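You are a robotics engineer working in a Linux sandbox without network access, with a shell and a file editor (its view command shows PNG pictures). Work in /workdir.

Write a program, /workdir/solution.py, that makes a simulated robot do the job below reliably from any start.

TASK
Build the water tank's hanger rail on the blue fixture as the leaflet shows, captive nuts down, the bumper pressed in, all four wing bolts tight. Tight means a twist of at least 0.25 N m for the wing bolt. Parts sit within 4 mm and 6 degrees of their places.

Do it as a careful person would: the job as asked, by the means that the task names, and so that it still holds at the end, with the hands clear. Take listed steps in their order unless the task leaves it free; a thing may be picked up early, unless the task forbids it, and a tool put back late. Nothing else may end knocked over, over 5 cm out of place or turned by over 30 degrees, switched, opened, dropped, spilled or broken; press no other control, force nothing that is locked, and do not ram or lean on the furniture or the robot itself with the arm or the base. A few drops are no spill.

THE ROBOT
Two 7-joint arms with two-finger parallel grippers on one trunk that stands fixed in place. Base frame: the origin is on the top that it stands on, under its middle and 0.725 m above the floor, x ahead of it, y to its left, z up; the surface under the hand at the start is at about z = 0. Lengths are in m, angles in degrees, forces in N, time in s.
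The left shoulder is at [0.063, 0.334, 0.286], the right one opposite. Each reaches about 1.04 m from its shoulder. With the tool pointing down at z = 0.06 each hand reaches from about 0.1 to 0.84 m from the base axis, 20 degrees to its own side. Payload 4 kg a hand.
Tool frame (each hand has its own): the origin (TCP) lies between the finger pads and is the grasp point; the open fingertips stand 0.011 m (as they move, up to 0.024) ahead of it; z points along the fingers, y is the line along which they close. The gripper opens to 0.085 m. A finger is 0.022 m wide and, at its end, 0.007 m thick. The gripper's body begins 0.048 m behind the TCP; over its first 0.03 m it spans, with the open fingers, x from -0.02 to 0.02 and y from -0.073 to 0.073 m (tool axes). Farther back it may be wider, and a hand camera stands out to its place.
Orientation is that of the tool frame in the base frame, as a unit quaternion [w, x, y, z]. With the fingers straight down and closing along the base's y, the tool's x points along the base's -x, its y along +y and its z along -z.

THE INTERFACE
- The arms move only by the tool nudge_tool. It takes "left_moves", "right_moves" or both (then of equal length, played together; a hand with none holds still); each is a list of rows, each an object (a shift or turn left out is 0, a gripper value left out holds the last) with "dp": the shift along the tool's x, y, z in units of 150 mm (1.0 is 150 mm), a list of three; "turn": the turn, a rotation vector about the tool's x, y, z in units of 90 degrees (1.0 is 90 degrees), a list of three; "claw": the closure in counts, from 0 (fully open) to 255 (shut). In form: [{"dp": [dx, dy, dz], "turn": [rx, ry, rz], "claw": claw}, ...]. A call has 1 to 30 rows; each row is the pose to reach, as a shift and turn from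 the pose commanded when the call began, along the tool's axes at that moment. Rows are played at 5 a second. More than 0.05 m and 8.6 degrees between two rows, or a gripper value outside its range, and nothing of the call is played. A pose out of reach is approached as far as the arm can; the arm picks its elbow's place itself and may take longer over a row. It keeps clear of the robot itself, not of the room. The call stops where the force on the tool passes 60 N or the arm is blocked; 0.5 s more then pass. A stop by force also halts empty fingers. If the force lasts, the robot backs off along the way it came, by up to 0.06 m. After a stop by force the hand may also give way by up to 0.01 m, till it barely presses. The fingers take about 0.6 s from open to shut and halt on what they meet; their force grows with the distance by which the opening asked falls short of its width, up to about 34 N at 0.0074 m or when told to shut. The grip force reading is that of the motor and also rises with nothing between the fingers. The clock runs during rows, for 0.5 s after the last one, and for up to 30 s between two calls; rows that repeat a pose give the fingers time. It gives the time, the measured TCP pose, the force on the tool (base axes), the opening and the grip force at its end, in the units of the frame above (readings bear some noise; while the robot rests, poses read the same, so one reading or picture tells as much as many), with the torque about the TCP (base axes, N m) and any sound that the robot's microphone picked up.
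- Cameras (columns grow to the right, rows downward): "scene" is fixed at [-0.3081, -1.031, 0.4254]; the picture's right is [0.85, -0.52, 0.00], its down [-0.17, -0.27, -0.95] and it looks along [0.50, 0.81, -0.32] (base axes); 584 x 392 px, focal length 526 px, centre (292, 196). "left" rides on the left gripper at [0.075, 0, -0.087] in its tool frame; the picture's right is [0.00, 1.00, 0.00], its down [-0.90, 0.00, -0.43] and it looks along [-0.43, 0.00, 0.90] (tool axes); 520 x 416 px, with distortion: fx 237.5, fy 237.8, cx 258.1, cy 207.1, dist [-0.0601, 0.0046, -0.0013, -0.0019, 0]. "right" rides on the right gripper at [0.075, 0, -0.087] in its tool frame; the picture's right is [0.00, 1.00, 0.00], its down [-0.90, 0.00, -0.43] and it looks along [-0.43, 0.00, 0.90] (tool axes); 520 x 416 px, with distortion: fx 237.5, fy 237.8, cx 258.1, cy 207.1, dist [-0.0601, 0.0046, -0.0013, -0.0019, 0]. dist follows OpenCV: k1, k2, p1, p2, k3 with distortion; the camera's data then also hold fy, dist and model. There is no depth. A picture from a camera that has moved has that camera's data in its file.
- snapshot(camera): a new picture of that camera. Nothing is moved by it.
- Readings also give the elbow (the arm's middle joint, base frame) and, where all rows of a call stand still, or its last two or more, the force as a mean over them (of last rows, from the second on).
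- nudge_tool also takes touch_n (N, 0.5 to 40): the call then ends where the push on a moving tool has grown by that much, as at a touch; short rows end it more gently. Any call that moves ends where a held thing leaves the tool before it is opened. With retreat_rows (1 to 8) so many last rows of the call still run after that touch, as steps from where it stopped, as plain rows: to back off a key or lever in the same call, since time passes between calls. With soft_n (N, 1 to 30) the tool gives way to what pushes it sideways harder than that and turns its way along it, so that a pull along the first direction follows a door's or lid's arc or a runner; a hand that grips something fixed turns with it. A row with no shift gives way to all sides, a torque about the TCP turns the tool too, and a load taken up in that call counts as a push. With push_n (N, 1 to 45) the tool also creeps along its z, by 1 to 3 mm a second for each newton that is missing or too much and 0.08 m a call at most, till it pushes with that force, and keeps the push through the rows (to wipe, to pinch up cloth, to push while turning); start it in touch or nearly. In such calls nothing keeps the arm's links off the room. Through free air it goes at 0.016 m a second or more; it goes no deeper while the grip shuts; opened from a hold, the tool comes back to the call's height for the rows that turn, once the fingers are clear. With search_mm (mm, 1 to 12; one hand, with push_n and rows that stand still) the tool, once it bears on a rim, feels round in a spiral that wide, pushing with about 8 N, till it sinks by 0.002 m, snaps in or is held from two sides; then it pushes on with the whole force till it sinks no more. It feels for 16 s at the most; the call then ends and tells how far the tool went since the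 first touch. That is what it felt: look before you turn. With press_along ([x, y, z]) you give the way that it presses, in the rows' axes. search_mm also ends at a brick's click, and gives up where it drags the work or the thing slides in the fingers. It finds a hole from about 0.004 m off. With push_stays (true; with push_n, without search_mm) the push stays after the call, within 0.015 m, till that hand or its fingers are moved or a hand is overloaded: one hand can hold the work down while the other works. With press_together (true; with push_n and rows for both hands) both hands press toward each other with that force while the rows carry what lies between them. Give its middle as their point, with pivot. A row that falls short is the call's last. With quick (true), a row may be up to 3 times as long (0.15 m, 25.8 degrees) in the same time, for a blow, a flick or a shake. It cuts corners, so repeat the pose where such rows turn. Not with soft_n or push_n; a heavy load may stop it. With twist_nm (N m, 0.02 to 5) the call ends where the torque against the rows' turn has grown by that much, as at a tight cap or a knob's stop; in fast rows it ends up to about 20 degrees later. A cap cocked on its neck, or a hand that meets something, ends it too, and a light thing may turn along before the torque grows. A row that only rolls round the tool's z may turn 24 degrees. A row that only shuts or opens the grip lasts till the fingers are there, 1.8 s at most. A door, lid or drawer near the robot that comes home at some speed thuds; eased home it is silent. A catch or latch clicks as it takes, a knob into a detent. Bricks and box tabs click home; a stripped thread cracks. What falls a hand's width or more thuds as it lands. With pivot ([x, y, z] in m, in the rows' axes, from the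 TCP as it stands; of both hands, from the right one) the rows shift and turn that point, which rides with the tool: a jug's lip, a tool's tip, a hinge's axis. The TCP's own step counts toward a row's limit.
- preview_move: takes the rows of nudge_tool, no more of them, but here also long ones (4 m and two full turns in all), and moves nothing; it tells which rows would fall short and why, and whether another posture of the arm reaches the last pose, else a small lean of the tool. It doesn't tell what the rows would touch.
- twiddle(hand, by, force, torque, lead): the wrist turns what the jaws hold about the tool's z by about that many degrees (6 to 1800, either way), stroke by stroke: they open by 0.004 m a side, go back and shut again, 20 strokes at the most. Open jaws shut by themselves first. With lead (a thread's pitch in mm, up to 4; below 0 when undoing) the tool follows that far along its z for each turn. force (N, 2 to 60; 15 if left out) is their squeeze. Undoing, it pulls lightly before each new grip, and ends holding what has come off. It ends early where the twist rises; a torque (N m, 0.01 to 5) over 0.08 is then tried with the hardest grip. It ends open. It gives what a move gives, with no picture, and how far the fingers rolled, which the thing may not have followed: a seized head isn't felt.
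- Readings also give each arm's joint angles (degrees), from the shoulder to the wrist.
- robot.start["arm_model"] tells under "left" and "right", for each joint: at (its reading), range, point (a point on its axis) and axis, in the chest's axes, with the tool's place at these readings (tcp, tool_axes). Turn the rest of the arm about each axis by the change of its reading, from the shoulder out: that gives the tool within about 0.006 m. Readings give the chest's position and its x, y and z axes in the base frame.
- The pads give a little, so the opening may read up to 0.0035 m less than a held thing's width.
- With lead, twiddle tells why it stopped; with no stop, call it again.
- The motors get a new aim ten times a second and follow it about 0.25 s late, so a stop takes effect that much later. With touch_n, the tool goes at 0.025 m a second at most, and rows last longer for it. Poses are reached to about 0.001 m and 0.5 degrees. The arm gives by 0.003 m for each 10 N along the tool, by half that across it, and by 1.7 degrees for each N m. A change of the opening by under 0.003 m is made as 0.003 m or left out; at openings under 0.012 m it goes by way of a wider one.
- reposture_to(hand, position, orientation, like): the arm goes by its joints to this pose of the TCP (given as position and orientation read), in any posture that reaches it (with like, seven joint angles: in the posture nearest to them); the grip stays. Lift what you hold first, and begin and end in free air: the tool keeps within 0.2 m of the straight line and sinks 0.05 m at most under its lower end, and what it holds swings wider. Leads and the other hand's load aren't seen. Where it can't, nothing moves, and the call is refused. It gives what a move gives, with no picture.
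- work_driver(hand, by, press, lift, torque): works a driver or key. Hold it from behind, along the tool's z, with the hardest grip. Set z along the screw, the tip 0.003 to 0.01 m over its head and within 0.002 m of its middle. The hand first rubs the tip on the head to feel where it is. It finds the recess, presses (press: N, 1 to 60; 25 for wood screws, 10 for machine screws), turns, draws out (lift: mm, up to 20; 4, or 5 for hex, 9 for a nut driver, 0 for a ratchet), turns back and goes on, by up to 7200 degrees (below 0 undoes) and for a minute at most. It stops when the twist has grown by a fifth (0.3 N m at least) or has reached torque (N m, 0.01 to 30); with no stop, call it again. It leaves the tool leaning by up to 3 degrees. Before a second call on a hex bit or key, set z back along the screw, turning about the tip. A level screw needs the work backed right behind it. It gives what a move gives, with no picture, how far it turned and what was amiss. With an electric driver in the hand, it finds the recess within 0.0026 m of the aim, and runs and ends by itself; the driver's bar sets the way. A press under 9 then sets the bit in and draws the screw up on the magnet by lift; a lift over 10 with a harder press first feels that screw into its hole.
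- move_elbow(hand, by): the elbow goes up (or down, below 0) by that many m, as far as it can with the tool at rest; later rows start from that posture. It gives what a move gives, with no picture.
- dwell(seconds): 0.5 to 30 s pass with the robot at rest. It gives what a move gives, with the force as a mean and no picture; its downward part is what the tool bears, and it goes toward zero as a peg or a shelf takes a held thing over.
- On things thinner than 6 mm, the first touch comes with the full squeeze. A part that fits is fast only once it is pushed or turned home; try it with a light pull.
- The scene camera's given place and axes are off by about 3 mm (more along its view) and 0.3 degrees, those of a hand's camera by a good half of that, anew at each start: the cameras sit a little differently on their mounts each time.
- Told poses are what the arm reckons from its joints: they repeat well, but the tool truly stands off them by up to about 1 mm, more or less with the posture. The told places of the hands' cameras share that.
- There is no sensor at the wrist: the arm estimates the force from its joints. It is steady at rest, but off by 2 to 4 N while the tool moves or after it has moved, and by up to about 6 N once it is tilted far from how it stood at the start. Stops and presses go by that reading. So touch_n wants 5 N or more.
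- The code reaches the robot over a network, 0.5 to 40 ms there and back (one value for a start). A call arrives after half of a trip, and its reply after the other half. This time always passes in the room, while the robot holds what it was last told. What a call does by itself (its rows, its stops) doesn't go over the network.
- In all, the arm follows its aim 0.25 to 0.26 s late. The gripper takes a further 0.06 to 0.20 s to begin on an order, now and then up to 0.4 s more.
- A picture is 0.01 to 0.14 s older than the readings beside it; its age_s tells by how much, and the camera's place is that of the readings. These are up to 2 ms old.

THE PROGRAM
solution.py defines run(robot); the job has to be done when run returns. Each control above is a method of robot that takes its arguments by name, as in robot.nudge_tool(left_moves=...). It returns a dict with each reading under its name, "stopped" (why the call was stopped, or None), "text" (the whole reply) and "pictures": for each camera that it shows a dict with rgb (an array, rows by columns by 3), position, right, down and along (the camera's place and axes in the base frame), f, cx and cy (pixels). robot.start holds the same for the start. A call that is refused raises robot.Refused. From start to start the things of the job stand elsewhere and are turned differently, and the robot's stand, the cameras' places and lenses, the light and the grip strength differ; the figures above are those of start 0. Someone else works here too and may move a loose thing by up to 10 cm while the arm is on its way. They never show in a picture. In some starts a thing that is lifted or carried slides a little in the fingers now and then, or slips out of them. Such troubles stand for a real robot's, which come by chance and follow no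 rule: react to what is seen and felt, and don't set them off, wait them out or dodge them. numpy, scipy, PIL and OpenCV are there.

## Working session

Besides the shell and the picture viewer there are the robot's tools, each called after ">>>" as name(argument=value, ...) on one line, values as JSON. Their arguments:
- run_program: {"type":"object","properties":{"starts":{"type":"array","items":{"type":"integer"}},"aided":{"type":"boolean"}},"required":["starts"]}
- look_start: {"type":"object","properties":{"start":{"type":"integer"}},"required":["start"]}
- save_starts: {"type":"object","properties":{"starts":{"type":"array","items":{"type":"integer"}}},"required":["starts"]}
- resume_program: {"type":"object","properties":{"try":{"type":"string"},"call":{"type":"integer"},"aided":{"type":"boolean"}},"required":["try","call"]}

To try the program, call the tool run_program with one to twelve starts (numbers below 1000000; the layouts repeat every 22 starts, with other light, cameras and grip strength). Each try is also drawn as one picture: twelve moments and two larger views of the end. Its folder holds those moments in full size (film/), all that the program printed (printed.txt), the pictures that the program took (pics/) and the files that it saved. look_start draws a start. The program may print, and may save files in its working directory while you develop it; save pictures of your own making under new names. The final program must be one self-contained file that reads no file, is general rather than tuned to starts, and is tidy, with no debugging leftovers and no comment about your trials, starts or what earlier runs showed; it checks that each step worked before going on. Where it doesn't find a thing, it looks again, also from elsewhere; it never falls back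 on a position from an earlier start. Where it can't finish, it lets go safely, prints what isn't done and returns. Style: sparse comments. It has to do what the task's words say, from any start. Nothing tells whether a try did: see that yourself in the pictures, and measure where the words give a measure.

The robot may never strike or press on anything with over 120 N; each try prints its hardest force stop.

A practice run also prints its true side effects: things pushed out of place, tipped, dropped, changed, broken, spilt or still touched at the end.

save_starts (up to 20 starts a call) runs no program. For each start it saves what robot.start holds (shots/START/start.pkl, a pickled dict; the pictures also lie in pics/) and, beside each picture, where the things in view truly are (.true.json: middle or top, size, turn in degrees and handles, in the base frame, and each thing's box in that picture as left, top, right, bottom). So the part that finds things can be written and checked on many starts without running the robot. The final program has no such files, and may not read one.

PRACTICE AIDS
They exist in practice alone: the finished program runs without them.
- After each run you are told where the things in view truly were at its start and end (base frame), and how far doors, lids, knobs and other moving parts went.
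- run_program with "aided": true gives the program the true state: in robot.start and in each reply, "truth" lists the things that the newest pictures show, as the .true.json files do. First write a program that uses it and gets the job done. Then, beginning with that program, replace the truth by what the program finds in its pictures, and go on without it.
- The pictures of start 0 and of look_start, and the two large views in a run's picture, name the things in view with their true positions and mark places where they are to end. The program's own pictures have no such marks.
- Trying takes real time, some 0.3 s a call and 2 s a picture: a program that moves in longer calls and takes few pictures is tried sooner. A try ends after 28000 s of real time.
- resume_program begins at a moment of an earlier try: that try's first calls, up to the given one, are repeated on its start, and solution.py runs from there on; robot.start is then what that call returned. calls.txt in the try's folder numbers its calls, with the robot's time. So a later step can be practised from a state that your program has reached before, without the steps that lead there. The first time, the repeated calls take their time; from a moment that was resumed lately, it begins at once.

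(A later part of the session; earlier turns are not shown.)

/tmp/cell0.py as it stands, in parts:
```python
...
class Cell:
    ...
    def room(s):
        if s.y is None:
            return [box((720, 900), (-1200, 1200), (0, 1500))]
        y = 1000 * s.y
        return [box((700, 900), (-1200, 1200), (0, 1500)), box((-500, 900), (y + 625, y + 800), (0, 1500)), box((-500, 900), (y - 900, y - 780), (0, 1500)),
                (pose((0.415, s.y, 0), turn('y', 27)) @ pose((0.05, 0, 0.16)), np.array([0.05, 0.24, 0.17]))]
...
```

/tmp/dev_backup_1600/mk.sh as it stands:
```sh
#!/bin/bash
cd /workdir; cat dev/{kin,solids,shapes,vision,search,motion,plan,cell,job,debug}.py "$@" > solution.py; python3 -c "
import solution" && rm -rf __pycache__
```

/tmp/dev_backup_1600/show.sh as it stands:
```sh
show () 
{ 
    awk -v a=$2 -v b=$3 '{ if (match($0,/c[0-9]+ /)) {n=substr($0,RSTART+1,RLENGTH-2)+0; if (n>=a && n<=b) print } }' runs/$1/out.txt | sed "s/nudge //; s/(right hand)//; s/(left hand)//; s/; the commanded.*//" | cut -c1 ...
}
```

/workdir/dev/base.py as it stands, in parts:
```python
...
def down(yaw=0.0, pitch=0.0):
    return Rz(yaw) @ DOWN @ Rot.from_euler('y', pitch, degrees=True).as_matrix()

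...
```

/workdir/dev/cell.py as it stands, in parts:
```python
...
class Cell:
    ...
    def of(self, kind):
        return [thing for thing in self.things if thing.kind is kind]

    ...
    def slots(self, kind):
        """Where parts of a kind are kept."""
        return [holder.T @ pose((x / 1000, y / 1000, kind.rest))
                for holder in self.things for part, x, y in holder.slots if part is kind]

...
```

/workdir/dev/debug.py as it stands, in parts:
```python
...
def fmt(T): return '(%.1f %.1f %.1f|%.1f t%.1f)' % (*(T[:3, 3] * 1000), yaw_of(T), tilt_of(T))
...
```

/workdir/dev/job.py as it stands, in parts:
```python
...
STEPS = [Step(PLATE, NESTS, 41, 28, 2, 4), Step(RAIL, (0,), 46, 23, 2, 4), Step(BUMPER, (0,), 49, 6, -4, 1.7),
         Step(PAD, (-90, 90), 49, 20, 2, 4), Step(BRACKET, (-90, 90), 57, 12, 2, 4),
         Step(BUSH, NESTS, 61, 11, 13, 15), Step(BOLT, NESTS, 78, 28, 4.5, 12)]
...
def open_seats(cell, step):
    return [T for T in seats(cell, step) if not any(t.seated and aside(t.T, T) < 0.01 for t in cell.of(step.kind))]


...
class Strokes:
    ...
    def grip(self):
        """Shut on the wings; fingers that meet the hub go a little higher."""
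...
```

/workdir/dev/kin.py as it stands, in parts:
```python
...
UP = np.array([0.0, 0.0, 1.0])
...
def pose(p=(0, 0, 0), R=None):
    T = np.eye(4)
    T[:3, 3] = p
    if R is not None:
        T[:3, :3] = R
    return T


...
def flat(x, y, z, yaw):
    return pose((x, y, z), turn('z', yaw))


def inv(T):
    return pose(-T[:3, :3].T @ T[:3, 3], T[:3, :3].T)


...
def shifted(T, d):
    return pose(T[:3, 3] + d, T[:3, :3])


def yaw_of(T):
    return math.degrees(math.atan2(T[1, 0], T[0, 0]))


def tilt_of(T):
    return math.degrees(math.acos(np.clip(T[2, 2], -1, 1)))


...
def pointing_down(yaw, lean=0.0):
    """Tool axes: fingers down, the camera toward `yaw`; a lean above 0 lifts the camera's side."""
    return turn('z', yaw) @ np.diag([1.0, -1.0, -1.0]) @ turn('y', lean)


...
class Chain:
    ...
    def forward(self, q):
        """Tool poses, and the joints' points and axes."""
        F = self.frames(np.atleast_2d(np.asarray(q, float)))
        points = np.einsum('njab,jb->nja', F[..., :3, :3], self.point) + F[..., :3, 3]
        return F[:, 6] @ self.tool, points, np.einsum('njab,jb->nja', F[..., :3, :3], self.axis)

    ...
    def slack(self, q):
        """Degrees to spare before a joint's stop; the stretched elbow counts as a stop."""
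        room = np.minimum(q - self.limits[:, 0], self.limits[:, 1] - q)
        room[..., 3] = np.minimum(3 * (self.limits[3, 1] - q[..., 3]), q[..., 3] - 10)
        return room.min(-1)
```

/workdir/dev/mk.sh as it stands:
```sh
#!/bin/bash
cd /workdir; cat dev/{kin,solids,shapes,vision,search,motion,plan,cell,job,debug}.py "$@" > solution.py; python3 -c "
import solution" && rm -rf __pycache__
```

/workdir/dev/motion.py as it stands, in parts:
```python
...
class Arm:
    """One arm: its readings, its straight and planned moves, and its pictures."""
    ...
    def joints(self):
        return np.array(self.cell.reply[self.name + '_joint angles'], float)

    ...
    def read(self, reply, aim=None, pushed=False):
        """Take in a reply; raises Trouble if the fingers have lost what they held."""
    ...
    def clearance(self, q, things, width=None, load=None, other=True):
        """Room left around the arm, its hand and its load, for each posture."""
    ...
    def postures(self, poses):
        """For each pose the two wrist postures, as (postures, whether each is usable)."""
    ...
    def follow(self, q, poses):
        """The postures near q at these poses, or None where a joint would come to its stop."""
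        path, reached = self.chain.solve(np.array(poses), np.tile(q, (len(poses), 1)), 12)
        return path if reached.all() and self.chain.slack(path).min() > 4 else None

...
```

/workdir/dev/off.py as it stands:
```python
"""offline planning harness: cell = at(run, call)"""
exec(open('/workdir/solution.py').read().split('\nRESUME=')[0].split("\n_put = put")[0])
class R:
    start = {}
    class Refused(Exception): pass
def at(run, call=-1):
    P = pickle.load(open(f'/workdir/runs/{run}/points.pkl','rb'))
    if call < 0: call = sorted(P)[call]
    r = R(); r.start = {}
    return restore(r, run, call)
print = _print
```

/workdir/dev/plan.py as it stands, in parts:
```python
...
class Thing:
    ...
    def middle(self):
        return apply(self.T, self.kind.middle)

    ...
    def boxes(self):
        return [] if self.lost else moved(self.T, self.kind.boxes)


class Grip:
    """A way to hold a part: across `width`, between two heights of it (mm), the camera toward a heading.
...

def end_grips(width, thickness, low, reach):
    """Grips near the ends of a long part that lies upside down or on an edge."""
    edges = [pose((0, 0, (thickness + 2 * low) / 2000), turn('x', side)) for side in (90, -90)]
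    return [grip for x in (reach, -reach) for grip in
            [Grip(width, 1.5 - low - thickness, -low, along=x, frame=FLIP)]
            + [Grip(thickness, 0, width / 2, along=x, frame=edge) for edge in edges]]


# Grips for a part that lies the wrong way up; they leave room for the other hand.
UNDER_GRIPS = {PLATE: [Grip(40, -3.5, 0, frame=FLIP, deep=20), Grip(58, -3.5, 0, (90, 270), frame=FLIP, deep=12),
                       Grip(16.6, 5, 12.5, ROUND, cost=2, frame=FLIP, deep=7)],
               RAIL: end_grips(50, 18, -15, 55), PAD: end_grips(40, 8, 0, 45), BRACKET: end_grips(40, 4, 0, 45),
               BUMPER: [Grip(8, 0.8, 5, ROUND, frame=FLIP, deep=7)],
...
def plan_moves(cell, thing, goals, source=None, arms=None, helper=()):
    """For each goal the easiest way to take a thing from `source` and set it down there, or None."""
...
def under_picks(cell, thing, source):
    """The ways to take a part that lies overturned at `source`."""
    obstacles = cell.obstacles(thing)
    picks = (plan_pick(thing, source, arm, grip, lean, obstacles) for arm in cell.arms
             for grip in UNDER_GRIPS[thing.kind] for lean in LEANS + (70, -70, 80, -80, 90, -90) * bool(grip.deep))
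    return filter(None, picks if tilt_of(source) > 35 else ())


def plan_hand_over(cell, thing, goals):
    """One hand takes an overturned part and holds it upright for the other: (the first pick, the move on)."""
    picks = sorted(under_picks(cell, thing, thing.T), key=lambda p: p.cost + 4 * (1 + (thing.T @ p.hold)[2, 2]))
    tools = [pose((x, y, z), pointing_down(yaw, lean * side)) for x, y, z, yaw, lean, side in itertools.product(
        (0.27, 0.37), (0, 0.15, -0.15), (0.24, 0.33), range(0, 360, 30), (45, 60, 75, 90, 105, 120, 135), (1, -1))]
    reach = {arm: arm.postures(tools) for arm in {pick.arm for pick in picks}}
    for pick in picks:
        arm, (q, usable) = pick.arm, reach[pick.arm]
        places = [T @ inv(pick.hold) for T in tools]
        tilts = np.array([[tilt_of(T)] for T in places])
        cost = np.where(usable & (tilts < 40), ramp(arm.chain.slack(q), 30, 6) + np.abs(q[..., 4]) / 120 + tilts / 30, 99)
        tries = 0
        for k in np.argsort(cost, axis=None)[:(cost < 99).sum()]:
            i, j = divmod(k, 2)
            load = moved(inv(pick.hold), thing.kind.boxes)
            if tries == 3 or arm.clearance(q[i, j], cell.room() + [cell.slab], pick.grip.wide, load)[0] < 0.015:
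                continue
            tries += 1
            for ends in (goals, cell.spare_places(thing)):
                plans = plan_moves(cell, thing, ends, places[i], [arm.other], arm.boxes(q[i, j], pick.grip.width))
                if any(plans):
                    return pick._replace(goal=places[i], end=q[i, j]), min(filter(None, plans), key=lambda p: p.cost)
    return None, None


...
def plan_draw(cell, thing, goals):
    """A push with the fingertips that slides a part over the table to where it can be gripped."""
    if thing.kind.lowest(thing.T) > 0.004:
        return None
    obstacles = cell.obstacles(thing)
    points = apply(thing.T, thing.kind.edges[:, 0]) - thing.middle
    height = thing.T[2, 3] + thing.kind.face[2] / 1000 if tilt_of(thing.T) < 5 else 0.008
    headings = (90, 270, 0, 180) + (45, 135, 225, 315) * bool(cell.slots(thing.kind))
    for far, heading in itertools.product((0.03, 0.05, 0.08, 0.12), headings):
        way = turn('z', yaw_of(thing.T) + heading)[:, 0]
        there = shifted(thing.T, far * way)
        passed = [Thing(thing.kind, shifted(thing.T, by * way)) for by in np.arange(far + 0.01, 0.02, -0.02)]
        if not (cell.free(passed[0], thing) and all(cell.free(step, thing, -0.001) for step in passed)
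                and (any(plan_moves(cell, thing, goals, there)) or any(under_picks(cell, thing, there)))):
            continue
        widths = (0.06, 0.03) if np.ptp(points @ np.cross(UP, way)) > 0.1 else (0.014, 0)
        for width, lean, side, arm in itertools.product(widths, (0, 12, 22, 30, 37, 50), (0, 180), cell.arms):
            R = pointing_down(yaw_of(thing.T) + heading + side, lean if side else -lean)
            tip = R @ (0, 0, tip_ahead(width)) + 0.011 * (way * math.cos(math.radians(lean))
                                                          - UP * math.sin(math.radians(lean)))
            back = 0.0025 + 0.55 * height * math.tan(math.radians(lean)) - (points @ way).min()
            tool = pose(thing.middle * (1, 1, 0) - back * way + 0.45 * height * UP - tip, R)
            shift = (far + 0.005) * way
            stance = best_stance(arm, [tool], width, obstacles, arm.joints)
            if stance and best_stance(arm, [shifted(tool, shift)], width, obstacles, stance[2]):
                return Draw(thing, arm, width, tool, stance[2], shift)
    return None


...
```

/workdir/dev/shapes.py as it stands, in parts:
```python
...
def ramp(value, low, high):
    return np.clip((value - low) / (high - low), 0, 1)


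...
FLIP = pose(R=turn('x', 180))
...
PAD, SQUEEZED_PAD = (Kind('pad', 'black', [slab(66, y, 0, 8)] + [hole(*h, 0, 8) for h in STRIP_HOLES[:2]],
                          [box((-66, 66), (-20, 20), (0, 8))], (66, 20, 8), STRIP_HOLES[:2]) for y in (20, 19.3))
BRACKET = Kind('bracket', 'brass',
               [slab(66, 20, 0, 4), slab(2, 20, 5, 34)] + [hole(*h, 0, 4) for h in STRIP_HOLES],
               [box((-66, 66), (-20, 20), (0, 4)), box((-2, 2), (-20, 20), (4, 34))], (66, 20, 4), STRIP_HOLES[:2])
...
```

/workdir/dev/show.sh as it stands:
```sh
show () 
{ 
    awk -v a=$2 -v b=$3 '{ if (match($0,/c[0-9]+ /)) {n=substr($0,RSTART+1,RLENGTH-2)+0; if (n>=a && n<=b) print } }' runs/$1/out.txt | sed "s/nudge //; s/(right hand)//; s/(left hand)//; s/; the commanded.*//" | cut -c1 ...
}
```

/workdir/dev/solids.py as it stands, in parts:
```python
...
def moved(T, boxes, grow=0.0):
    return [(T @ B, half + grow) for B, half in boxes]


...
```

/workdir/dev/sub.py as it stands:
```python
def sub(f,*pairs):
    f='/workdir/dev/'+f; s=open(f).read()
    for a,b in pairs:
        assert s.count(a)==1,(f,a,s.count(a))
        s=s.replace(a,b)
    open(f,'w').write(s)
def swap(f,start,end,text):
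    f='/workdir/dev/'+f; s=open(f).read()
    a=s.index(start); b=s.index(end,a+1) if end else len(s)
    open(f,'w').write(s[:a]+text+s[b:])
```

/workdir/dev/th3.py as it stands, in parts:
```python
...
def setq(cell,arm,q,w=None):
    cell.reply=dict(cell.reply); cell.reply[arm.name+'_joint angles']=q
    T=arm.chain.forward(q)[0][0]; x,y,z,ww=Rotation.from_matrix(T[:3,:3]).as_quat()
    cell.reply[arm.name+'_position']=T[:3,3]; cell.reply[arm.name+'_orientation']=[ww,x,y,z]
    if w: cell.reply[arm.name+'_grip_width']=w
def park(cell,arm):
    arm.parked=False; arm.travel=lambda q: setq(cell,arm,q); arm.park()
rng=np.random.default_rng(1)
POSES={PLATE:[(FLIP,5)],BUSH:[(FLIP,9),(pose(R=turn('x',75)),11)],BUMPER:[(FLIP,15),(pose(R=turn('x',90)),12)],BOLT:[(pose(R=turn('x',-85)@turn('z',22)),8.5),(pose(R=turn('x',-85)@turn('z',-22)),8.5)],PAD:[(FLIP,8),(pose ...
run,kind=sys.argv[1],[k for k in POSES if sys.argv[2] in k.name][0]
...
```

View /workdir/runs/044_start119/film.png

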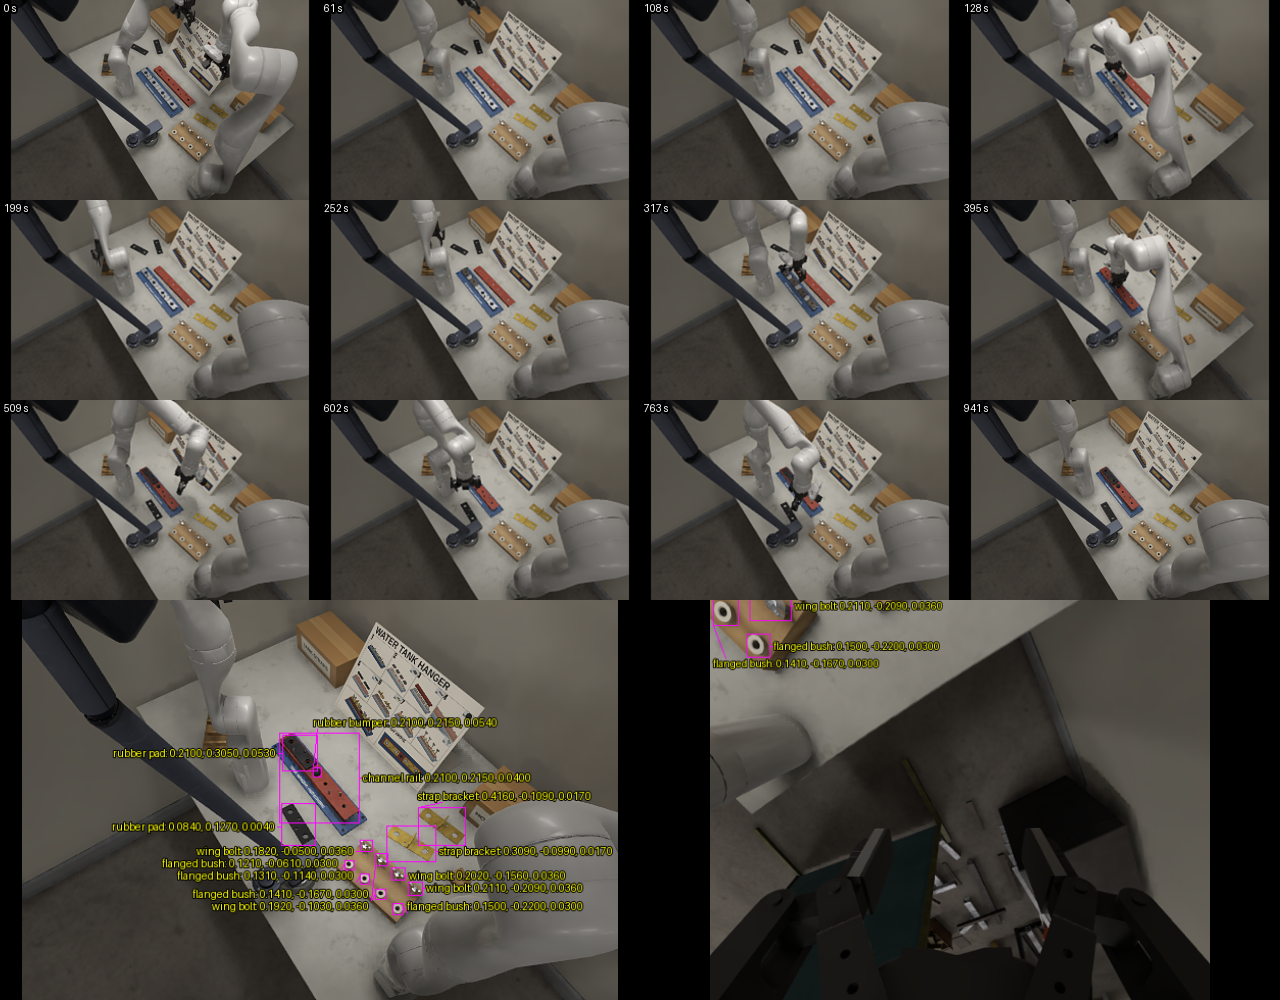

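```bash
cd /workdir; cat > /tmp/t1.py <<'E'
exec(open('/workdir/dev/off.py').read())
cell = at('044_start119', 226)
thing = [t for t in cell.of(PAD) if not t.seated][0]
goals=open_seats(cell,STEPS[3])
for a in cell.arms: print(a.name,a.joints,fmt(a.tool))
tools = [pose((x, y, z), pointing_down(yaw, lean * side)) for x, y, z, yaw, lean, side in itertools.product(
        (0.27, 0.37), (0, 0.15, -0.15), (0.24, 0.33), range(0, 360, 30), (45, 60, 75, 90, 105, 120, 135), (1, -1))]
for pick in under_picks(cell,thing,thing.T):
    arm=pick.arm; q,usable=arm.postures(tools)
    places = [T @ inv(pick.hold) for T in tools]
    tilts = np.array([[tilt_of(T)] for T in places])
    ok=usable&(tilts<40)
    load = moved(inv(pick.hold), thing.kind.boxes)
    c=arm.clearance(q[ok], cell.room() + [cell.slab], pick.grip.wide, load) if ok.any() else np.array([])
    print(pick.lean,pick.grip.along,'usable',usable.sum(),'upright',ok.sum(),'clear',(c>0.015).sum(), 'min tilt',tilts[usable.any(1)].min())
    for (i,j),cc in zip(zip(*np.nonzero(ok)),c):
        if cc>0.015:
            plans = plan_moves(cell, thing, goals, places[i], [arm.other], arm.boxes(q[i, j], pick.grip.width))
            print('   ',fmt(places[i]),q[i,j].round(),[p and p.lean for p in plans])
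print(cell.arms[0].chain.limits)
E
python3 /tmp/t1.py 2>&1 | head -50
```

```text
left [ 69.2  13.5  -1.9 132.2  -0.7  39.2 -10.6] (136.1 92.9 127.1|-59.9 t175.0)
right [-2.320e+01 -3.000e-01  7.200e+00  1.072e+02 -1.000e-01  7.320e+01
  9.070e+01] (319.4 -480.4 306.0|60.3 t179.9)
12 0.045 usable 875 upright 0 clear 0 min tilt 48.000000000000014
22 0.045 usable 875 upright 4 clear 0 min tilt 38.000000000000014
30 0.045 usable 875 upright 4 clear 0 min tilt 30.000000000000018
-22 -0.045 usable 875 upright 4 clear 0 min tilt 38.000000000000014
[[-175.  175.]
 [-126.  126.]
 [-175.  175.]
 [   2.  145.]
 [-175.  175.]
 [-117.  117.]
 [-175.  175.]]
```

```bash
cd /workdir; sed -i 's/(0.24, 0.33), range(0, 360, 30), (45, 60, 75, 90, 105, 120, 135)/(0.24, 0.33, 0.45, 0.57), range(0, 360, 30), (45, 60, 75, 90, 105, 120, 135, 150)/; s/(0.27, 0.37), (0, 0.15, -0.15)/(0.27, 0.37), (0, 0.15, -0.15)/' /tmp/t1.py; time python3 /tmp/t1.py 2>&1 | cut -c1-130 | awk '/^    /{n++; if(n<=8)print; next}{n=0;print}' | head -50
```

```text
left [ 69.2  13.5  -1.9 132.2  -0.7  39.2 -10.6] (136.1 92.9 127.1|-59.9 t175.0)
right [-2.320e+01 -3.000e-01  7.200e+00  1.072e+02 -1.000e-01  7.320e+01
  9.070e+01] (319.4 -480.4 306.0|60.3 t179.9)
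12 0.045 usable 1718 upright 0 clear 0 min tilt 48.00000000000001
22 0.045 usable 1718 upright 20 clear 9 min tilt 37.99999999999999
    (270.0 -21.5 610.7|90.0 t38.0) [  16.   11.    0.  143.   62. -110.  154.] [-12]
    (280.8 131.4 610.7|120.0 t38.0) [  36.   30.    0.  108. -115.  108.  -45.] [-12]
    (280.8 131.4 610.7|120.0 t38.0) [  36.   30.    0.  107.   65. -108.  135.] [-12]
    (370.0 -21.5 610.7|90.0 t38.0) [  11.   20.    0.  127. -116.  109.  -34.] [-12]
    (370.0 -21.5 610.7|90.0 t38.0) [  11.   20.    0.  127.   64. -109.  146.] [-12]
    (370.0 128.5 490.7|90.0 t38.0) [  34.   43.    0.  121.   50. -110.  165.] [-12]
    (370.0 128.5 610.7|90.0 t38.0) [ 34.  26.   0. 116.  46. -96. 149.] [None]
    (380.8 131.4 610.7|120.0 t38.0) [  29.   39.    0.   90. -114.  109.  -55.] [-12]
30 0.045 usable 1718 upright 20 clear 9 min tilt 29.999999999999993
    (270.0 -25.7 606.6|90.0 t30.0) [  16.   11.    0.  143.   62. -110.  154.] [-12]
    (282.8 127.8 606.6|120.0 t30.0) [  36.   30.    0.  108. -115.  108.  -45.] [-12]
    (282.8 127.8 606.6|120.0 t30.0) [  36.   30.    0.  107.   65. -108.  135.] [-12]
    (370.0 -25.7 606.6|90.0 t30.0) [  11.   20.    0.  127. -116.  109.  -34.] [-30]
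    (370.0 -25.7 606.6|90.0 t30.0) [  11.   20.    0.  127.   64. -109.  146.] [-30]
    (370.0 124.3 486.6|90.0 t30.0) [  34.   43.    0.  121.   50. -110.  165.] [-12]
    (370.0 124.3 606.6|90.0 t30.0) [ 34.  26.   0. 116.  46. -96. 149.] [None]
    (382.8 127.8 606.6|120.0 t30.0) [  29.   39.    0.   90. -114.  109.  -55.] [-12]
-22 -0.045 usable 1718 upright 24 clear 11 min tilt 38.000000000000014
    (270.0 -21.5 610.7|-90.0 t38.0) [  16.   11.    0.  143. -118.  110.  154.] [-12]
    (270.0 -21.5 610.7|-90.0 t38.0) [  16.   11.    0.  143.   62. -110.  -26.] [-12]
    (280.8 131.4 610.7|-60.0 t38.0) [  36.   30.    0.  107. -115.  108.  135.] [-12]
    (280.8 131.4 610.7|-60.0 t38.0) [  36.   30.    0.  107.   65. -108.  -45.] [-12]
    (370.0 -21.5 610.7|-90.0 t38.0) [  11.   20.    0.  127. -116.  109.  146.] [-12]
    (370.0 -21.5 610.7|-90.0 t38.0) [  11.   20.    0.  127.   64. -109.  -34.] [-12]
    (370.0 128.5 490.7|-90.0 t38.0) [  34.   43.    0.  121.   50. -110.  -15.] [-12]
    (359.2 131.4 610.7|-120.0 t38.0) [ 54.  19.   0. 129.   5. -88.  -3.] [None]
[[-175.  175.]
 [-126.  126.]
 [-175.  175.]
 [   2.  145.]
 [-175.  175.]
 [-117.  117.]
 [-175.  175.]]
real	0m9.768s
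user	0m7.223s
sys	0m0.169s
```

```bash
cd /workdir; cat > /tmp/e.py <<'E'
exec(open('/workdir/dev/sub.py').read())
sub('plan.py', ('''        cost = np.where(usable & (tilts < 40), ramp(arm.chain.slack(q), 30, 6) + np.abs(q[..., 4]) / 120 + tilts / 30, 99)''',
'''        cost = np.where(usable & (tilts < 80), ramp(arm.chain.slack(q), 30, 6) + np.abs(q[..., 4]) / 120 + tilts / 30, 99)'''),
('''            if tries == 3 or arm''', '''            if tries == 8 or arm'''))
E
python3 /tmp/e.py; dev/mk.sh; cat > /tmp/t1.py <<'E'
exec(open('/workdir/dev/off.py').read())
for c in (226, 269):
    cell = at('044_start119', c)
    b = [t for t in cell.of(PAD) if not t.seated][0]
    t0=time.time()
    pick,plan=plan_hand_over(cell,b,open_seats(cell,STEPS[3]))
    print(pick and (pick.arm.name,pick.lean,fmt(pick.goal),pick.end.round(),plan.lean,plan.grip.along,fmt(pick.goal@plan.hold),fmt(plan.goal)),time.time()-t0)
E
python3 /tmp/t1.py; (timeout 500 python3 dev/th3.py 040_start113 pad 14 > /tmp/o1 2>&1 &  timeout 500 python3 dev/th3.py 040_start114 pad 14 > /tmp/o2 2>&1; wait); cat /tmp/o1 /tmp/o2
```

```text
('right', 12, '(370.0 -141.1 285.5|90.0 t78.0)', array([-23.,  50.,   0., 128., -67.,  91.,  -2.]), 22, 0.0, '(370.0 -115.4 293.9|90.0 t124.0)', '(210.7 125.0 49.0|90.1 t0.0)') 0.7227218151092529
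('right', 22, '(370.0 -148.3 286.0|90.0 t68.0)', array([-23.,  50.,   0., 128., -67.,  91.,  -2.]), -12, 0.0, '(370.0 -124.9 298.1|-90.0 t124.0)', '(210.7 125.0 49.0|90.1 t0.0)') 0.74845290184021
(89.4 28.2 8.0|-166.3 t180.0) NONE 2s
(344.1 -89.8 20.0|-29.8 t90.0) ('draw', 'left', '(350.8 -78.1 22.8|-119.8 t180.0)', array([-0.017, -0.03 ,  0.   ])) 3s
(93.5 -160.7 8.0|165.4 t180.0) hand 0 40 routes 4 2 goal z 49 1s
(101.2 -66.0 20.0|-53.1 t90.0) ('draw', 'left', '(145.8 -132.0 28.2|-53.1 t180.0)', array([-0.021,  0.028,  0.   ])) 1s
(347.6 -443.8 8.0|-71.1 t180.0) ('draw', 'right', '(373.3 -519.0 28.4|108.9 t180.0)', array([-0.011,  0.033,  0.   ])) 1s
(324.8 97.1 20.0|101.5 t90.0) ('draw', 'left', '(345.8 101.4 22.8|-168.5 t180.0)', array([-0.034, -0.007,  0.   ])) 3s
(88.3 -39.0 8.0|-29.1 t180.0) hand -12 40 routes 4 2 goal z 49 1s
(361.1 139.1 20.0|-122.3 t90.0) ('draw', 'right', '(372.5 131.9 22.8|147.7 t180.0)', array([-0.03 ,  0.019,  0.   ])) 2s
(326.6 -55.5 8.0|155.2 t180.0) hand 0 40 routes 4 2 goal z 49 2s
(374.9 -73.8 20.0|-68.3 t90.0) ('draw', 'left', '(384.4 -70.0 24.7|-158.3 t168.0)', array([-0.033, -0.013,  0.   ])) 3s
(279.4 100.6 8.0|-98.5 t180.0) hand 0 40 routes 4 2 goal z 49 3s
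(338.2 -103.3 20.0|-29.6 t90.0) NONE 2s
(341.4 -163.2 8.0|53.7 t180.0) hand 0 40 routes 4 2 goal z 49 2s
(368.0 -500.2 20.0|-95.9 t90.0) ('draw', 'right', '(372.2 -420.7 28.4|-95.9 t180.0)', array([-0.004, -0.035, -0.   ])) 3s
(93.5 238.5 8.0|165.4 t180.0) hand -12 40 routes 4 2 goal z 49 2s
(101.2 333.2 20.0|-53.1 t90.0) NONE 2s
(324.8 496.4 8.0|101.5 t180.0) hand 0 40 routes 4 2 goal z 49 4s
(88.3 360.2 20.0|-29.1 t90.0) NONE 3s
(361.1 538.3 8.0|-122.3 t180.0) hand 0 40 routes 4 2 goal z 49 2s
(82.0 15.0 20.0|151.6 t90.0) NONE 3s
(326.6 343.7 8.0|155.2 t180.0) hand 0 40 routes 3 2 goal z 49 3s
(374.9 325.5 20.0|-68.3 t90.0) ('draw', 'right', '(384.4 329.3 24.7|-158.3 t168.0)', array([-0.033, -0.013,  0.   ])) 2s
(104.9 11.0 8.0|-85.3 t180.0) NONE 3s
(279.4 499.8 20.0|-98.5 t90.0) ('draw', 'left', '(258.2 503.0 22.8|-8.5 t180.0)', array([ 0.035, -0.005, -0.   ])) 2s
(338.2 296.0 8.0|-29.6 t180.0) hand 0 40 routes 4 2 goal z 49 2s
(341.4 236.0 20.0|53.7 t90.0) ('draw', 'left', '(358.7 223.3 22.8|143.7 t180.0)', array([-0.028,  0.021,  0.   ])) 3s
(334.4 166.4 8.0|75.3 t180.0) hand 0 40 routes 3 2 goal z 49 2s
(387.7 -191.4 20.0|109.3 t90.0) NONE 3s
```

```bash
cd /workdir; cat > /tmp/e.py <<'E'
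exec(open('/workdir/dev/sub.py').read())
swap('plan.py','def end_grips','# Grips for a part','''def end_grips(width, low, high, reach):
    """Grips near the ends of a long part that lies upside down."""
    return [Grip(width, low, high, along=x, frame=FLIP) for x in (reach, -reach)]


''')
sub('plan.py', ('''RAIL: end_grips(50, 18, -15, 55), PAD: end_grips(40, 8, 0, 45), BRACKET: end_grips(40, 4, 0, 45),''',
'''RAIL: end_grips(50, -1.5, 15, 55), PAD: end_grips(40, -6.5, 0, 45), BRACKET: end_grips(40, -5, 0, 45),'''),
('''    height = thing.T[2, 3] + thing.kind.face[2] / 1000 if tilt_of(thing.T) < 5 else 0.008
    headings = (90, 270, 0, 180) + (45, 135, 225, 315) * bool(cell.slots(thing.kind))
''','''    height = thing.T[2, 3] + thing.kind.face[2] / 1000 if tilt_of(thing.T) < 5 else 1.6 * thing.middle[2]
    small = bool(cell.slots(thing.kind))
    settled = thing.T if small or tilt_of(thing.T) > 170 else flat(*thing.middle[:2], thing.kind.rest, yaw_of(thing.T))
    headings = (90, 270, 0, 180) + (45, 135, 225, 315) * small
'''),
('''        there = shifted(thing.T, far * way)''','''        there = shifted(settled, far * way)'''))
E
python3 /tmp/e.py; dev/mk.sh;  python3 /tmp/t1.py; sed -i "s/BRACKET:\[(pose(R=turn('x',90)),20)\]/BRACKET:[(pose(R=turn('x',90)),20),(pose(R=turn('y',155.5)),31)]/" dev/th3.py; (timeout 500 python3 dev/th3.py 040_start113 bracket 10 > /tmp/o1 2>&1 &  timeout 500 python3 dev/th3.py 040_start114 pad 14 > /tmp/o2 2>&1; wait); cat /tmp/o1 /tmp/o2
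```

```text
('right', 12, '(370.0 -141.1 285.5|90.0 t78.0)', array([-23.,  50.,   0., 128., -67.,  91.,  -2.]), 22, 0.0, '(370.0 -115.4 293.9|90.0 t124.0)', '(210.7 125.0 49.0|90.1 t0.0)') 0.6848540306091309
('right', 22, '(370.0 -148.3 286.0|90.0 t68.0)', array([-23.,  50.,   0., 128., -67.,  91.,  -2.]), -12, 0.0, '(370.0 -124.9 298.1|-90.0 t124.0)', '(210.7 125.0 49.0|90.1 t0.0)') 0.6547136306762695
(89.4 28.2 20.0|-166.3 t90.0) NONE 1s
(344.1 -89.8 31.0|150.2 t155.5) hand -37 40 routes 4 2 goal z 57 3s
(93.5 -160.7 20.0|165.4 t90.0) ('draw', 'left', '(105.5 -114.8 33.6|-104.6 t180.0)', array([-0.009, -0.034,  0.   ])) 0s
(101.2 -66.0 31.0|126.9 t155.5) hand -37 40 routes 4 2 goal z 57 3s
(372.8 131.5 20.0|169.9 t90.0) relay 52
(324.8 97.1 31.0|-78.5 t155.5) hand -37 40 routes 4 2 goal z 57 5s
(407.6 -478.3 20.0|173.6 t90.0) ('draw', 'right', '(406.1 -491.7 33.6|83.6 t180.0)', array([0.004, 0.035, 0.   ])) 0s
(88.3 -39.0 31.0|150.9 t155.5) hand -37 40 routes 3 2 goal z 57 3s
(361.1 139.1 20.0|-122.3 t90.0) relay 60
(326.6 -55.5 31.0|-24.8 t155.5) hand 37 40 routes 4 2 goal z 57 3s
(93.5 238.5 8.0|165.4 t180.0) hand -12 40 routes 4 2 goal z 49 1s
(101.2 333.2 20.0|-53.1 t90.0) NONE 2s
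(324.8 496.4 8.0|101.5 t180.0) hand 0 40 routes 4 2 goal z 49 5s
(88.3 360.2 20.0|-29.1 t90.0) NONE 2s
(361.1 538.3 8.0|-122.3 t180.0) hand 0 40 routes 4 2 goal z 49 3s
(82.0 15.0 20.0|151.6 t90.0) NONE 2s
(326.6 343.7 8.0|155.2 t180.0) hand 0 40 routes 3 2 goal z 49 3s
(374.9 325.5 20.0|-68.3 t90.0) ('draw', 'left', '(387.4 330.5 33.6|-158.3 t180.0)', array([-0.033, -0.013,  0.   ])) 1s
(104.9 11.0 8.0|-85.3 t180.0) NONE 3s
(279.4 499.8 20.0|-98.5 t90.0) ('draw', 'left', '(258.2 503.0 33.6|-8.5 t180.0)', array([ 0.035, -0.005, -0.   ])) 0s
(338.2 296.0 8.0|-29.6 t180.0) hand 0 40 routes 4 2 goal z 49 3s
(341.4 236.0 20.0|53.7 t90.0) ('draw', 'left', '(358.7 223.3 33.6|143.7 t180.0)', array([-0.028,  0.021,  0.   ])) 0s
(334.4 166.4 8.0|75.3 t180.0) hand 0 40 routes 3 2 goal z 49 2s
(387.7 -191.4 20.0|109.3 t90.0) ('draw', 'left', '(365.2 -115.0 39.2|-70.7 t180.0)', array([ 0.012, -0.033,  0.   ])) 0s
```

```bash
cd /workdir; cat > dev/x1.py <<'E'
RESUME=('044_start119',226)
_nt = next_task
def next_task(cell):
    t = _nt(cell)
    return None if t[1].kind is BRACKET else t
E
dev/mk.sh dev/x1.py
```

```text
(no output)
```

>>> resume_program(try="044_start119", call=226, aided=true)

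```text
start 119: the program ran to its end; ended at 656 s after 53 calls; force stops 0; side effects: none; picture: runs/045_start119/film.png
truly, at the start (base frame, m): welded anchor plate middle [0.074, 0.611, 0.021], turned -123.0 degrees; welded anchor plate middle [0.025, 0.536, 0.021], turned -123.0 degrees; channel rail middle [0.305, 0.191, 0.009], turned -88.0 degrees; rubber pad middle [0.295, 0.571, 0.004], turned -70.0 degrees; strap bracket middle [0.309, -0.099, 0.017], turned -70.0 degrees; rubber pad middle [0.416, 0.517, 0.004], turned -111.0 degrees; strap bracket middle [0.416, -0.109, 0.017], turned -79.0 degrees; flanged bush middle [0.121, -0.061, 0.03], turned -80.0 degrees; flanged bush middle [0.131, -0.114, 0.03], turned -80.0 degrees; flanged bush middle [0.141, -0.167, 0.03], turned -80.0 degrees; flanged bush middle [0.15, -0.22, 0.03], turned -80.0 degrees; wing bolt middle [0.182, -0.05, 0.036], turned -80.0 degrees; wing bolt middle [0.192, -0.103, 0.036], turned -80.0 degrees; wing bolt middle [0.202, -0.156, 0.036], turned -80.0 degrees; wing bolt middle [0.211, -0.209, 0.036], turned -80.0 degrees; rubber bumper middle [0.341, -0.25, 0.021], turned -101.0 degrees
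truly, at the end (base frame, m): welded anchor plate middle [0.21, 0.08, 0.037], turned 90.0 degrees; welded anchor plate middle [0.209, 0.169, 0.037], turned 89.0 degrees; welded anchor plate middle [0.21, 0.261, 0.037], turned 90.0 degrees; channel rail middle [0.211, 0.214, 0.04], turned -90.0 degrees; rubber pad middle [0.21, 0.304, 0.053], turned 90.0 degrees; strap bracket middle [0.309, -0.099, 0.017], turned -70.0 degrees; rubber pad middle [0.21, 0.126, 0.053], turned -90.0 degrees; strap bracket middle [0.416, -0.109, 0.017], turned -79.0 degrees; flanged bush middle [0.121, -0.061, 0.03], turned -80.0 degrees; flanged bush middle [0.131, -0.114, 0.03], turned -80.0 degrees; flanged bush middle [0.141, -0.167, 0.03], turned -80.0 degrees; flanged bush middle [0.15, -0.22, 0.03], turned -80.0 degrees; wing bolt middle [0.182, -0.05, 0.036], turned -80.0 degrees; wing bolt middle [0.192, -0.103, 0.036], turned -80.0 degrees; wing bolt middle [0.202, -0.156, 0.036], turned -80.0 degrees; wing bolt middle [0.211, -0.209, 0.036], turned -80.0 degrees
['2 x bracket not in place', '4 x bush not in place', '4 x wing bolt not in place', '4 x wing bolt not tight']
```

```bash
cd /workdir; . dev/show.sh; show 045_start119 226 290 170; show 044_start118 100 110 170; show 044_start117 178 186 150
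```

```text
  c227 t542 repos l  p[348.7, 324.9, 208.2] f[-1.0, -0.0, -1.0] m[-0.1, -0.23, 0.01] w85.1 g0  
  c228 t546 repos l  p[162.3, 611.7, 305.8] f[-0.0, -1.0, -1.0] m[0.12, 0.04, -0.01] w85.1 g0  
* [c228 p-1] plan pad right lean 12 grip 40 from (117.2 125.0 8.0|85.6 t180.0) to (370.0 -141.1 285.5|90.0 t78.0) cost 0.7
* [c228 p-1] relay pad left lean 22 grip 40 from (117.2 125.0 8.0|85.6 t180.0) to (210.7 125.0 49.0|90.1 t0.0) cost 3.4
  c229 t548 r  p[319.3, -480.3, 306.0] f[1.0, 0.0, -1.0] m[-0.12, 0.28, -0.08] w56.3 g0  
  c230 t551 repos r  p[426.3, -145.8, 234.4] f[-1.0, -1.0, -1.0] m[-0.09, -0.15, 0.0] w56.3 g0  
  c231 t554 repos r  p[120.4, 167.3, 148.3] f[-0.0, -1.0, 0.0] m[-0.02, 0.04, 0.08] w56.3 g0  
  c232 t555 r  p[120.3, 167.5, 71.0] f[-0.0, 1.0, 0.0] m[-0.33, 0.01, -0.01] w56.3 g0  
* [c233 p0] refit pad (117.2 124.2 8.0|85.6 t179.8) d(0.0 -0.8 -0.0|-0.2 -0.0 0.0) met 1.00 n59 
  c234 t556 r  p[120.8, 166.7, 48.1] f[0.0, -0.0, 2.0] m[-0.25, 0.04, -0.03] w56.3 g0  
  c235 t558 r {'touch_n': 10} p[120.6, 166.9, 25.9] f[0.0, -0.0, 1.0] m[-0.18, 0.12, 0.01] w56.3 g0  
  c236 t560 r  p[120.4, 166.8, 26.2] f[0.0, -0.0, -1.0] m[-0.03, 0.0, 0.02] w38.4 g38  
  c237 t561 r  p[120.8, 166.6, 71.0] f[1.0, 0.0, -1.0] m[-0.12, 0.12, -0.05] w38.4 g38  
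  c238 t562 r  p[120.3, 166.6, 146.9] f[1.0, -0.0, -0.0] m[-0.16, 0.18, -0.06] w38.4 g38  
  c239 t564 repos r  p[119.2, 166.7, 237.1] f[-1.0, -0.0, -0.0] m[-0.09, 0.02, -0.01] w38.4 g38  
  c240 t567 repos r  p[210.9, -46.8, 194.8] f[0.0, 2.0, -1.0] m[-0.2, 0.03, 0.14] w38.4 g38  
  c241 t570 repos r  p[370.1, -150.0, 329.9] f[-0.0, 3.0, 1.0] m[-0.2, -0.21, 0.11] w38.4 g38  
  c242 t571 repos r  p[369.9, -149.9, 239.5] f[0.0, 2.0, 0.0] m[0.05, -0.15, 0.32] w38.4 g38  
  c243 t572 r  p[370.0, -150.1, 239.9] f[0.0, 3.0, -1.0] m[0.15, -0.19, 0.41] w38.4 g38  
  c244 t573 l  p[162.7, 611.6, 305.9] f[-0.0, -1.0, -1.0] m[0.12, 0.03, -0.01] w56.3 g0  
  c245 t576 repos l  p[471.9, 313.8, 319.7] f[-1.0, -1.0, 0.0] m[-0.03, -0.13, 0.13] w56.3 g0  
  c246 t578 repos l  p[369.3, -116.0, 384.4] f[0.0, 0.0, 1.0] m[0.04, 0.05, 0.06] w56.3 g0  
  c247 t579 l  p[369.9, -115.4, 338.3] f[-2.0, 1.0, 1.0] m[-0.04, -0.15, 0.37] w56.3 g0  
* [c248 p1] refit pad (369.2 -140.7 285.4|87.7 t78.4) d(-0.8 0.2 0.0|-0.4 -0.7 0.9) met 0.78 n115 truth-est[0.8 -0.2 -0.2 y3 t78]
  c249 t580 l  p[368.4, -115.2, 315.8] f[0.0, 1.0, 1.0] m[-0.14, -0.05, 0.08] w56.3 g0  
  c250 t582 l {'touch_n': 10} p[368.6, -115.0, 293.4] f[-1.0, 1.0, 0.0] m[-0.21, -0.16, 0.21] w56.3 g0  
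  c251 t584 l  p[368.9, -114.8, 293.9] f[1.0, 2.0, 1.0] m[-0.15, -0.3, 0.23] w38.1 g38  
  c252 t584 r  p[370.3, -150.8, 240.0] f[0.0, 3.0, 1.0] m[-0.07, -0.4, 0.2] w52.4 g0  
  c253 t586 l  p[368.6, -114.9, 338.7] f[-0.0, -0.0, 1.0] m[0.0, -0.13, -0.06] w38.4 g39  
  c254 t587 r  p[370.2, -241.4, 240.1] f[0.0, 3.0, 0.0] m[-0.07, -0.28, 0.14] w52.4 g0  
  c255 t591 repos r  p[263.4, -451.1, 335.9] f[0.0, 0.0, -1.0] m[-0.14, 0.16, -0.1] w52.4 g0  
  c256 t594 repos r  p[319.8, -480.0, 305.6] f[-0.0, 0.0, -1.0] m[-0.19, 0.1, -0.02] w52.4 g0  
  c257 t600 repos l  p[210.9, 122.4, 165.7] f[-1.0, -1.0, -3.0] m[0.24, -0.08, -0.06] w38.4 g38  
  c258 t601 l  p[210.7, 122.0, 121.0] f[-1.0, 1.0, -3.0] m[0.13, -0.15, -0.02] w38.4 g39  
* [c259 p2] refit pad (210.4 126.9 93.9|90.1 t0.5) d(-0.3 1.9 0.1|0.5 0.0 -0.0) met 0.98 n55 truth-est[-0.4 0.2 -1.9 y-0 t2]
* [c259 p2] refit pad (210.4 127.2 92.4|90.1 t1.3) d(-0.3 2.2 -1.5|1.4 0.0 -0.0) met 1.00 n59 truth-est[-0.4 -0.1 -0.4 y-0 t2]
  c260 t603 l {'touch_n': 10} p[210.6, 122.2, 99.7] f[-0.0, -0.0, -2.0] m[0.12, -0.03, 0.03] w38.4 g39  
  c261 t606 l {'touch_n': 8} p[210.6, 121.9, 78.3] f[-0.0, -2.0, -2.0] m[0.12, 0.01, 0.07] w38.4 g39  
* [c261 p2] short 0.0022
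  c262 t607 l  p[210.6, 122.0, 78.2] f[-0.0, -0.0, -2.0] m[0.15, 0.0, 0.04] w49.3 g0  
  c263 t608 l  p[210.4, 122.6, 121.1] f[-2.0, 0.0, -2.0] m[-0.02, -0.11, -0.19] w49.3 g0  
* [c264 p3] refit pad (210.2 125.8 49.3|90.4 t0.2) d(-0.6 0.8 0.3|-0.2 -0.0 0.3) met 0.95 n82 truth-est[-0.2 0.2 -0.3 y-0 t0]
  c265 t609 l  p[210.7, 122.4, 141.7] f[-1.0, 0.0, -3.0] m[0.13, -0.07, -0.13] w49.3 g0  
  c266 t611 l  p[210.7, 122.3, 141.8] f[-1.0, 0.0, -3.0] m[0.12, -0.06, -0.13] w85.1 g0  
  c267 t627 repos l  p[193.8, 214.6, 180.4] f[-1.0, 0.0, -0.0] m[-0.05, -0.15, -0.01] w85.1 g0  
  c270 t640 repos l  p[230.3, 249.1, 175.8] f[-1.0, 0.0, -1.0] m[-0.28, -0.1, 0.0] w85.1 g0  
  c273 t646 repos l  p[230.0, 180.3, 175.8] f[-1.0, 1.0, -3.0] m[-0.07, 0.06, 0.02] w85.1 g0  
* [c275 p6] refit pad (210.8 126.8 50.0|90.6 t0.0) d(0.0 1.8 1.0|-0.0 -0.0 0.5) met 0.87 n363 truth-est[-0.8 -0.8 -1.0 y-1 t0]
* [c275 p6] refit pad (211.1 304.5 51.4|-89.9 t0.6) d(0.7 -0.4 2.4|0.2 -0.6 0.0) met 0.87 n360 truth-est[-1.1 -0.5 -2.4 y-0 t0]
  c276 t648 l  p[230.1, 180.4, 175.9] f[-1.0, 1.0, -3.0] m[-0.08, 0.08, 0.03] w85.1 g0  
  c277 t649 r  p[319.7, -480.0, 305.8] f[-0.0, 0.0, -1.0] m[-0.24, 0.08, -0.03] w64.4 g0  
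  c278 t655 repos l  p[162.0, 612.3, 306.3] f[-0.0, 0.0, -1.0] m[-0.02, -0.06, 0.14] w85.1 g0  
  c279 t656 repos r  p[319.7, -480.0, 305.8] f[-0.0, 0.0, -1.0] m[-0.23, 0.08, -0.02] w64.4 g0  
  c100 t272 l {'touch_n': 10} p[210.6, -232.8, 92.2] f[1.0, -0.0, -2.0] m[0.2, 0.25, 0.36] w40.0 g44  
  c101 t276 l {'touch_n': 8} p[210.3, -232.3, 62.0] f[2.0, 1.0, -0.0] m[0.12, 0.34, 0.32] w40.0 g44  
* [c101 p21] short 0.0015
  c102 t277 l  p[210.5, -232.6, 62.4] f[0.0, 3.0, -1.0] m[-0.19, 0.11, 0.37] w49.6 g0  
  c103 t278 l  p[210.6, -232.9, 105.6] f[1.0, 1.0, -2.0] m[0.21, 0.2, 0.41] w49.6 g0  
* [c104 p22] refit plate (210.1 -229.2 41.6|90.4 t0.8) d(-0.4 0.5 0.6|0.7 -0.3 0.3) met 0.97 n136 truth-est[-0.1 -0.9 -0.8 y-0 t0]
* [c104 p22] plan plate right lean 0 grip 40 from (245.5 222.4 25.0|90.3 t0.0) to (210.1 -49.7 41.0|90.1 t0.0) cost 1.2
  c105 t280 l  p[210.4, -232.8, 140.6] f[2.0, -0.0, -1.0] m[0.08, 0.29, 0.16] w49.6 g0  
  c106 t283 repos l  p[355.6, 278.3, 306.0] f[1.0, 1.0, -1.0] m[-0.04, 0.07, 0.11] w49.6 g0  
  c107 t284 r  p[163.0, -612.0, 305.7] f[2.0, 1.0, 1.0] m[-0.15, 0.31, -0.03] w56.3 g0  
* [c107 p22] TROUBLE no free way for the right arm
* [c107 p22] plan plate right lean -12 grip 40 from (245.5 222.4 25.0|90.3 t0.0) to (210.1 -49.7 41.0|90.1 t0.0) cost 1.7
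  c108 t285 r  p[163.1, -612.0, 305.6] f[2.0, 1.0, 1.0] m[-0.16, 0.33, -0.02] w56.3 g0  
* [c108 p22] TROUBLE no free way for the right arm
* [c108 p22] plan plate left lean -12 grip 40 from (245.5 222.4 25.0|90.3 t0.0) to (210.1 -49.7 41.0|90.1 t0.0) cost 1.8
  c109 t287 repos r  p[163.0, -612.0, 305.7] f[2.0, 0.0, 1.0] m[-0.11, 0.31, -0.03] w56.3 g0  
  c110 t288 l  p[355.9, 278.0, 305.8] f[1.0, 0.0, -1.0] m[-0.04, 0.05, 0.11] w56.3 g0  
  c178 t412 r  p[428.3, 447.9, 27.1] f[0.0, 1.0, 1.0] m[-0.2, 0.08, 0.24] w38.4 g39  
  c179 t413 r  p[427.8, 447.9, 71.2] f[0.0, -0.0, 1.0] m[-0.14, 0.13, 0.23] w38.4 g38  
  c180 t415 r  p[428.1, 448.2, 146.2] f[0.0, 1.0, 2.0] m[-0.35, 0.08, 0.25] w38.4 g39  
  c181 t417 repos r  p[428.4, 448.4, 236.1] f[-1.0, 1.0, 1.0] m[-0.22, 0.01, 0.12] w38.4 g39  
  c182 t423 repos r  p[490.4, 451.3, 403.5] f[3.0, 0.0, -0.0] m[-0.07, 0.2, 0.36] w38.4 g38  
  c182 reposture_to REFUSED it found no way there; nothing moved
  c182 reposture_to REFUSED it found no way there; nothing moved
  c183 t424 repos r  p[421.6, 463.3, 412.9] f[1.0, -0.0, 2.0] m[-0.19, 0.27, 0.36] w38.4 g38  
  c184 t427 repos r  p[342.4, 450.3, 383.6] f[2.0, 0.0, 0.0] m[-0.21, 0.17, 0.33] w38.4 g38  
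  c185 t429 repos r  p[210.0, 298.7, 255.9] f[0.0, 1.0, 1.0] m[-0.18, 0.08, 0.17] w38.4 g39  
  c186 t431 repos r  p[210.8, 298.0, 165.6] f[-0.0, 1.0, 2.0] m[-0.32, 0.06, 0.21] w38.4 g39  
```

```bash
cd /workdir; dev/mk.sh; cat > /tmp/t1.py <<'E'
exec(open('/workdir/dev/th3.py').read().split('rng=np')[0])
cell = at('044_start118', 104)
for t in cell.things[:5]: print(t.kind.name, fmt(t.T))
L,R=cell.arms
print(L.joints,R.joints,R.parked)
q=L.follow(L.joints,[shifted(L.tool,0.035*UP)])[0]; setq(cell,L,q)
_route=Arm.route
def route(self,goal):
    t0=time.time(); r=_route(self,goal); print('route',self.name,self.joints.round(),'->',goal.round(),r and len(r),'%.1fs'%(time.time()-t0))
    for v in (r or [])[1:-1]: print('     ',v.round(),fmt(self.chain.forward(v)[0][0]))
    return r
Arm.route=route
Arm.leg=lambda self,a,b: setq(cell,self,b)
Arm.rise=lambda self: None
L.parked=False; L.park(); print(fmt(L.tool))
walls=cell.room()
goal=np.array([70,-0.4,0,107,0,73,-20.])
for sh,el in ((10, 100), (0, 110), (20, 70), (-10, 110)):
    tk=[np.array([q[0], sh, 0, el, 0, 180 - sh - el, q[6]]) for q in (q, goal)]
    ch=[q,*tk,goal]
    for a,b in zip(ch,ch[1:]):
        t=np.linspace(0,1,30)[:,None]
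        print(sh,el,[(L.clearance(a+t*(b-a),th,other=o).min().round(3)) for th,o in ((walls,False),([cell.slab],False),([],True),([],False),(moved(np.eye(4),walls,0.025),False))])
E
python3 /tmp/t1.py
```

```text
fixture (210.3 -184.7 0.0|90.1 t0.0)
carton (569.4 -608.7 0.0|95.6 t0.0)
carton (565.2 225.6 0.0|88.2 t0.0)
leaflet (450.6 -246.0 0.0|-91.6 t0.0)
rack (205.8 177.1 0.0|90.3 t0.0)
[75.3 56.6 -2.6 53.9  4.7 81.4 11.8] [-53.9  -0.6  16.4 107.4   0.   73.1   0.3] True
route left [75. 55. -3. 51.  5. 86. 12.] -> [ 10.  -0.   0. 107.   0.  73.   0.] 2 0.0s
(355.6 278.0 305.8|-10.0 t180.0)
10 100 [np.float64(0.012), np.float64(0.012), np.float64(0.012), np.float64(0.012), np.float64(0.012)]
10 100 [np.float64(0.02), np.float64(0.02), np.float64(0.02), np.float64(0.02), np.float64(0.02)]
10 100 [np.float64(0.02), np.float64(0.02), np.float64(0.02), np.float64(0.02), np.float64(0.004)]
0 110 [np.float64(0.011), np.float64(0.011), np.float64(0.011), np.float64(0.011), np.float64(0.008)]
0 110 [np.float64(0.02), np.float64(0.02), np.float64(0.02), np.float64(0.02), np.float64(0.007)]
0 110 [np.float64(0.02), np.float64(0.02), np.float64(0.02), np.float64(0.02), np.float64(0.004)]
20 70 [np.float64(0.016), np.float64(0.012), np.float64(0.016), np.float64(0.016), np.float64(0.016)]
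20 70 [np.float64(0.02), np.float64(0.02), np.float64(0.02), np.float64(0.02), np.float64(0.02)]
20 70 [np.float64(0.02), np.float64(0.02), np.float64(0.02), np.float64(0.02), np.float64(0.004)]
-10 110 [np.float64(-0.038), np.float64(0.012), np.float64(0.012), np.float64(0.012), np.float64(-0.063)]
-10 110 [np.float64(-0.038), np.float64(0.02), np.float64(0.02), np.float64(0.02), np.float64(-0.063)]
-10 110 [np.float64(-0.036), np.float64(0.02), np.float64(0.02), np.float64(0.02), np.float64(-0.061)]
```

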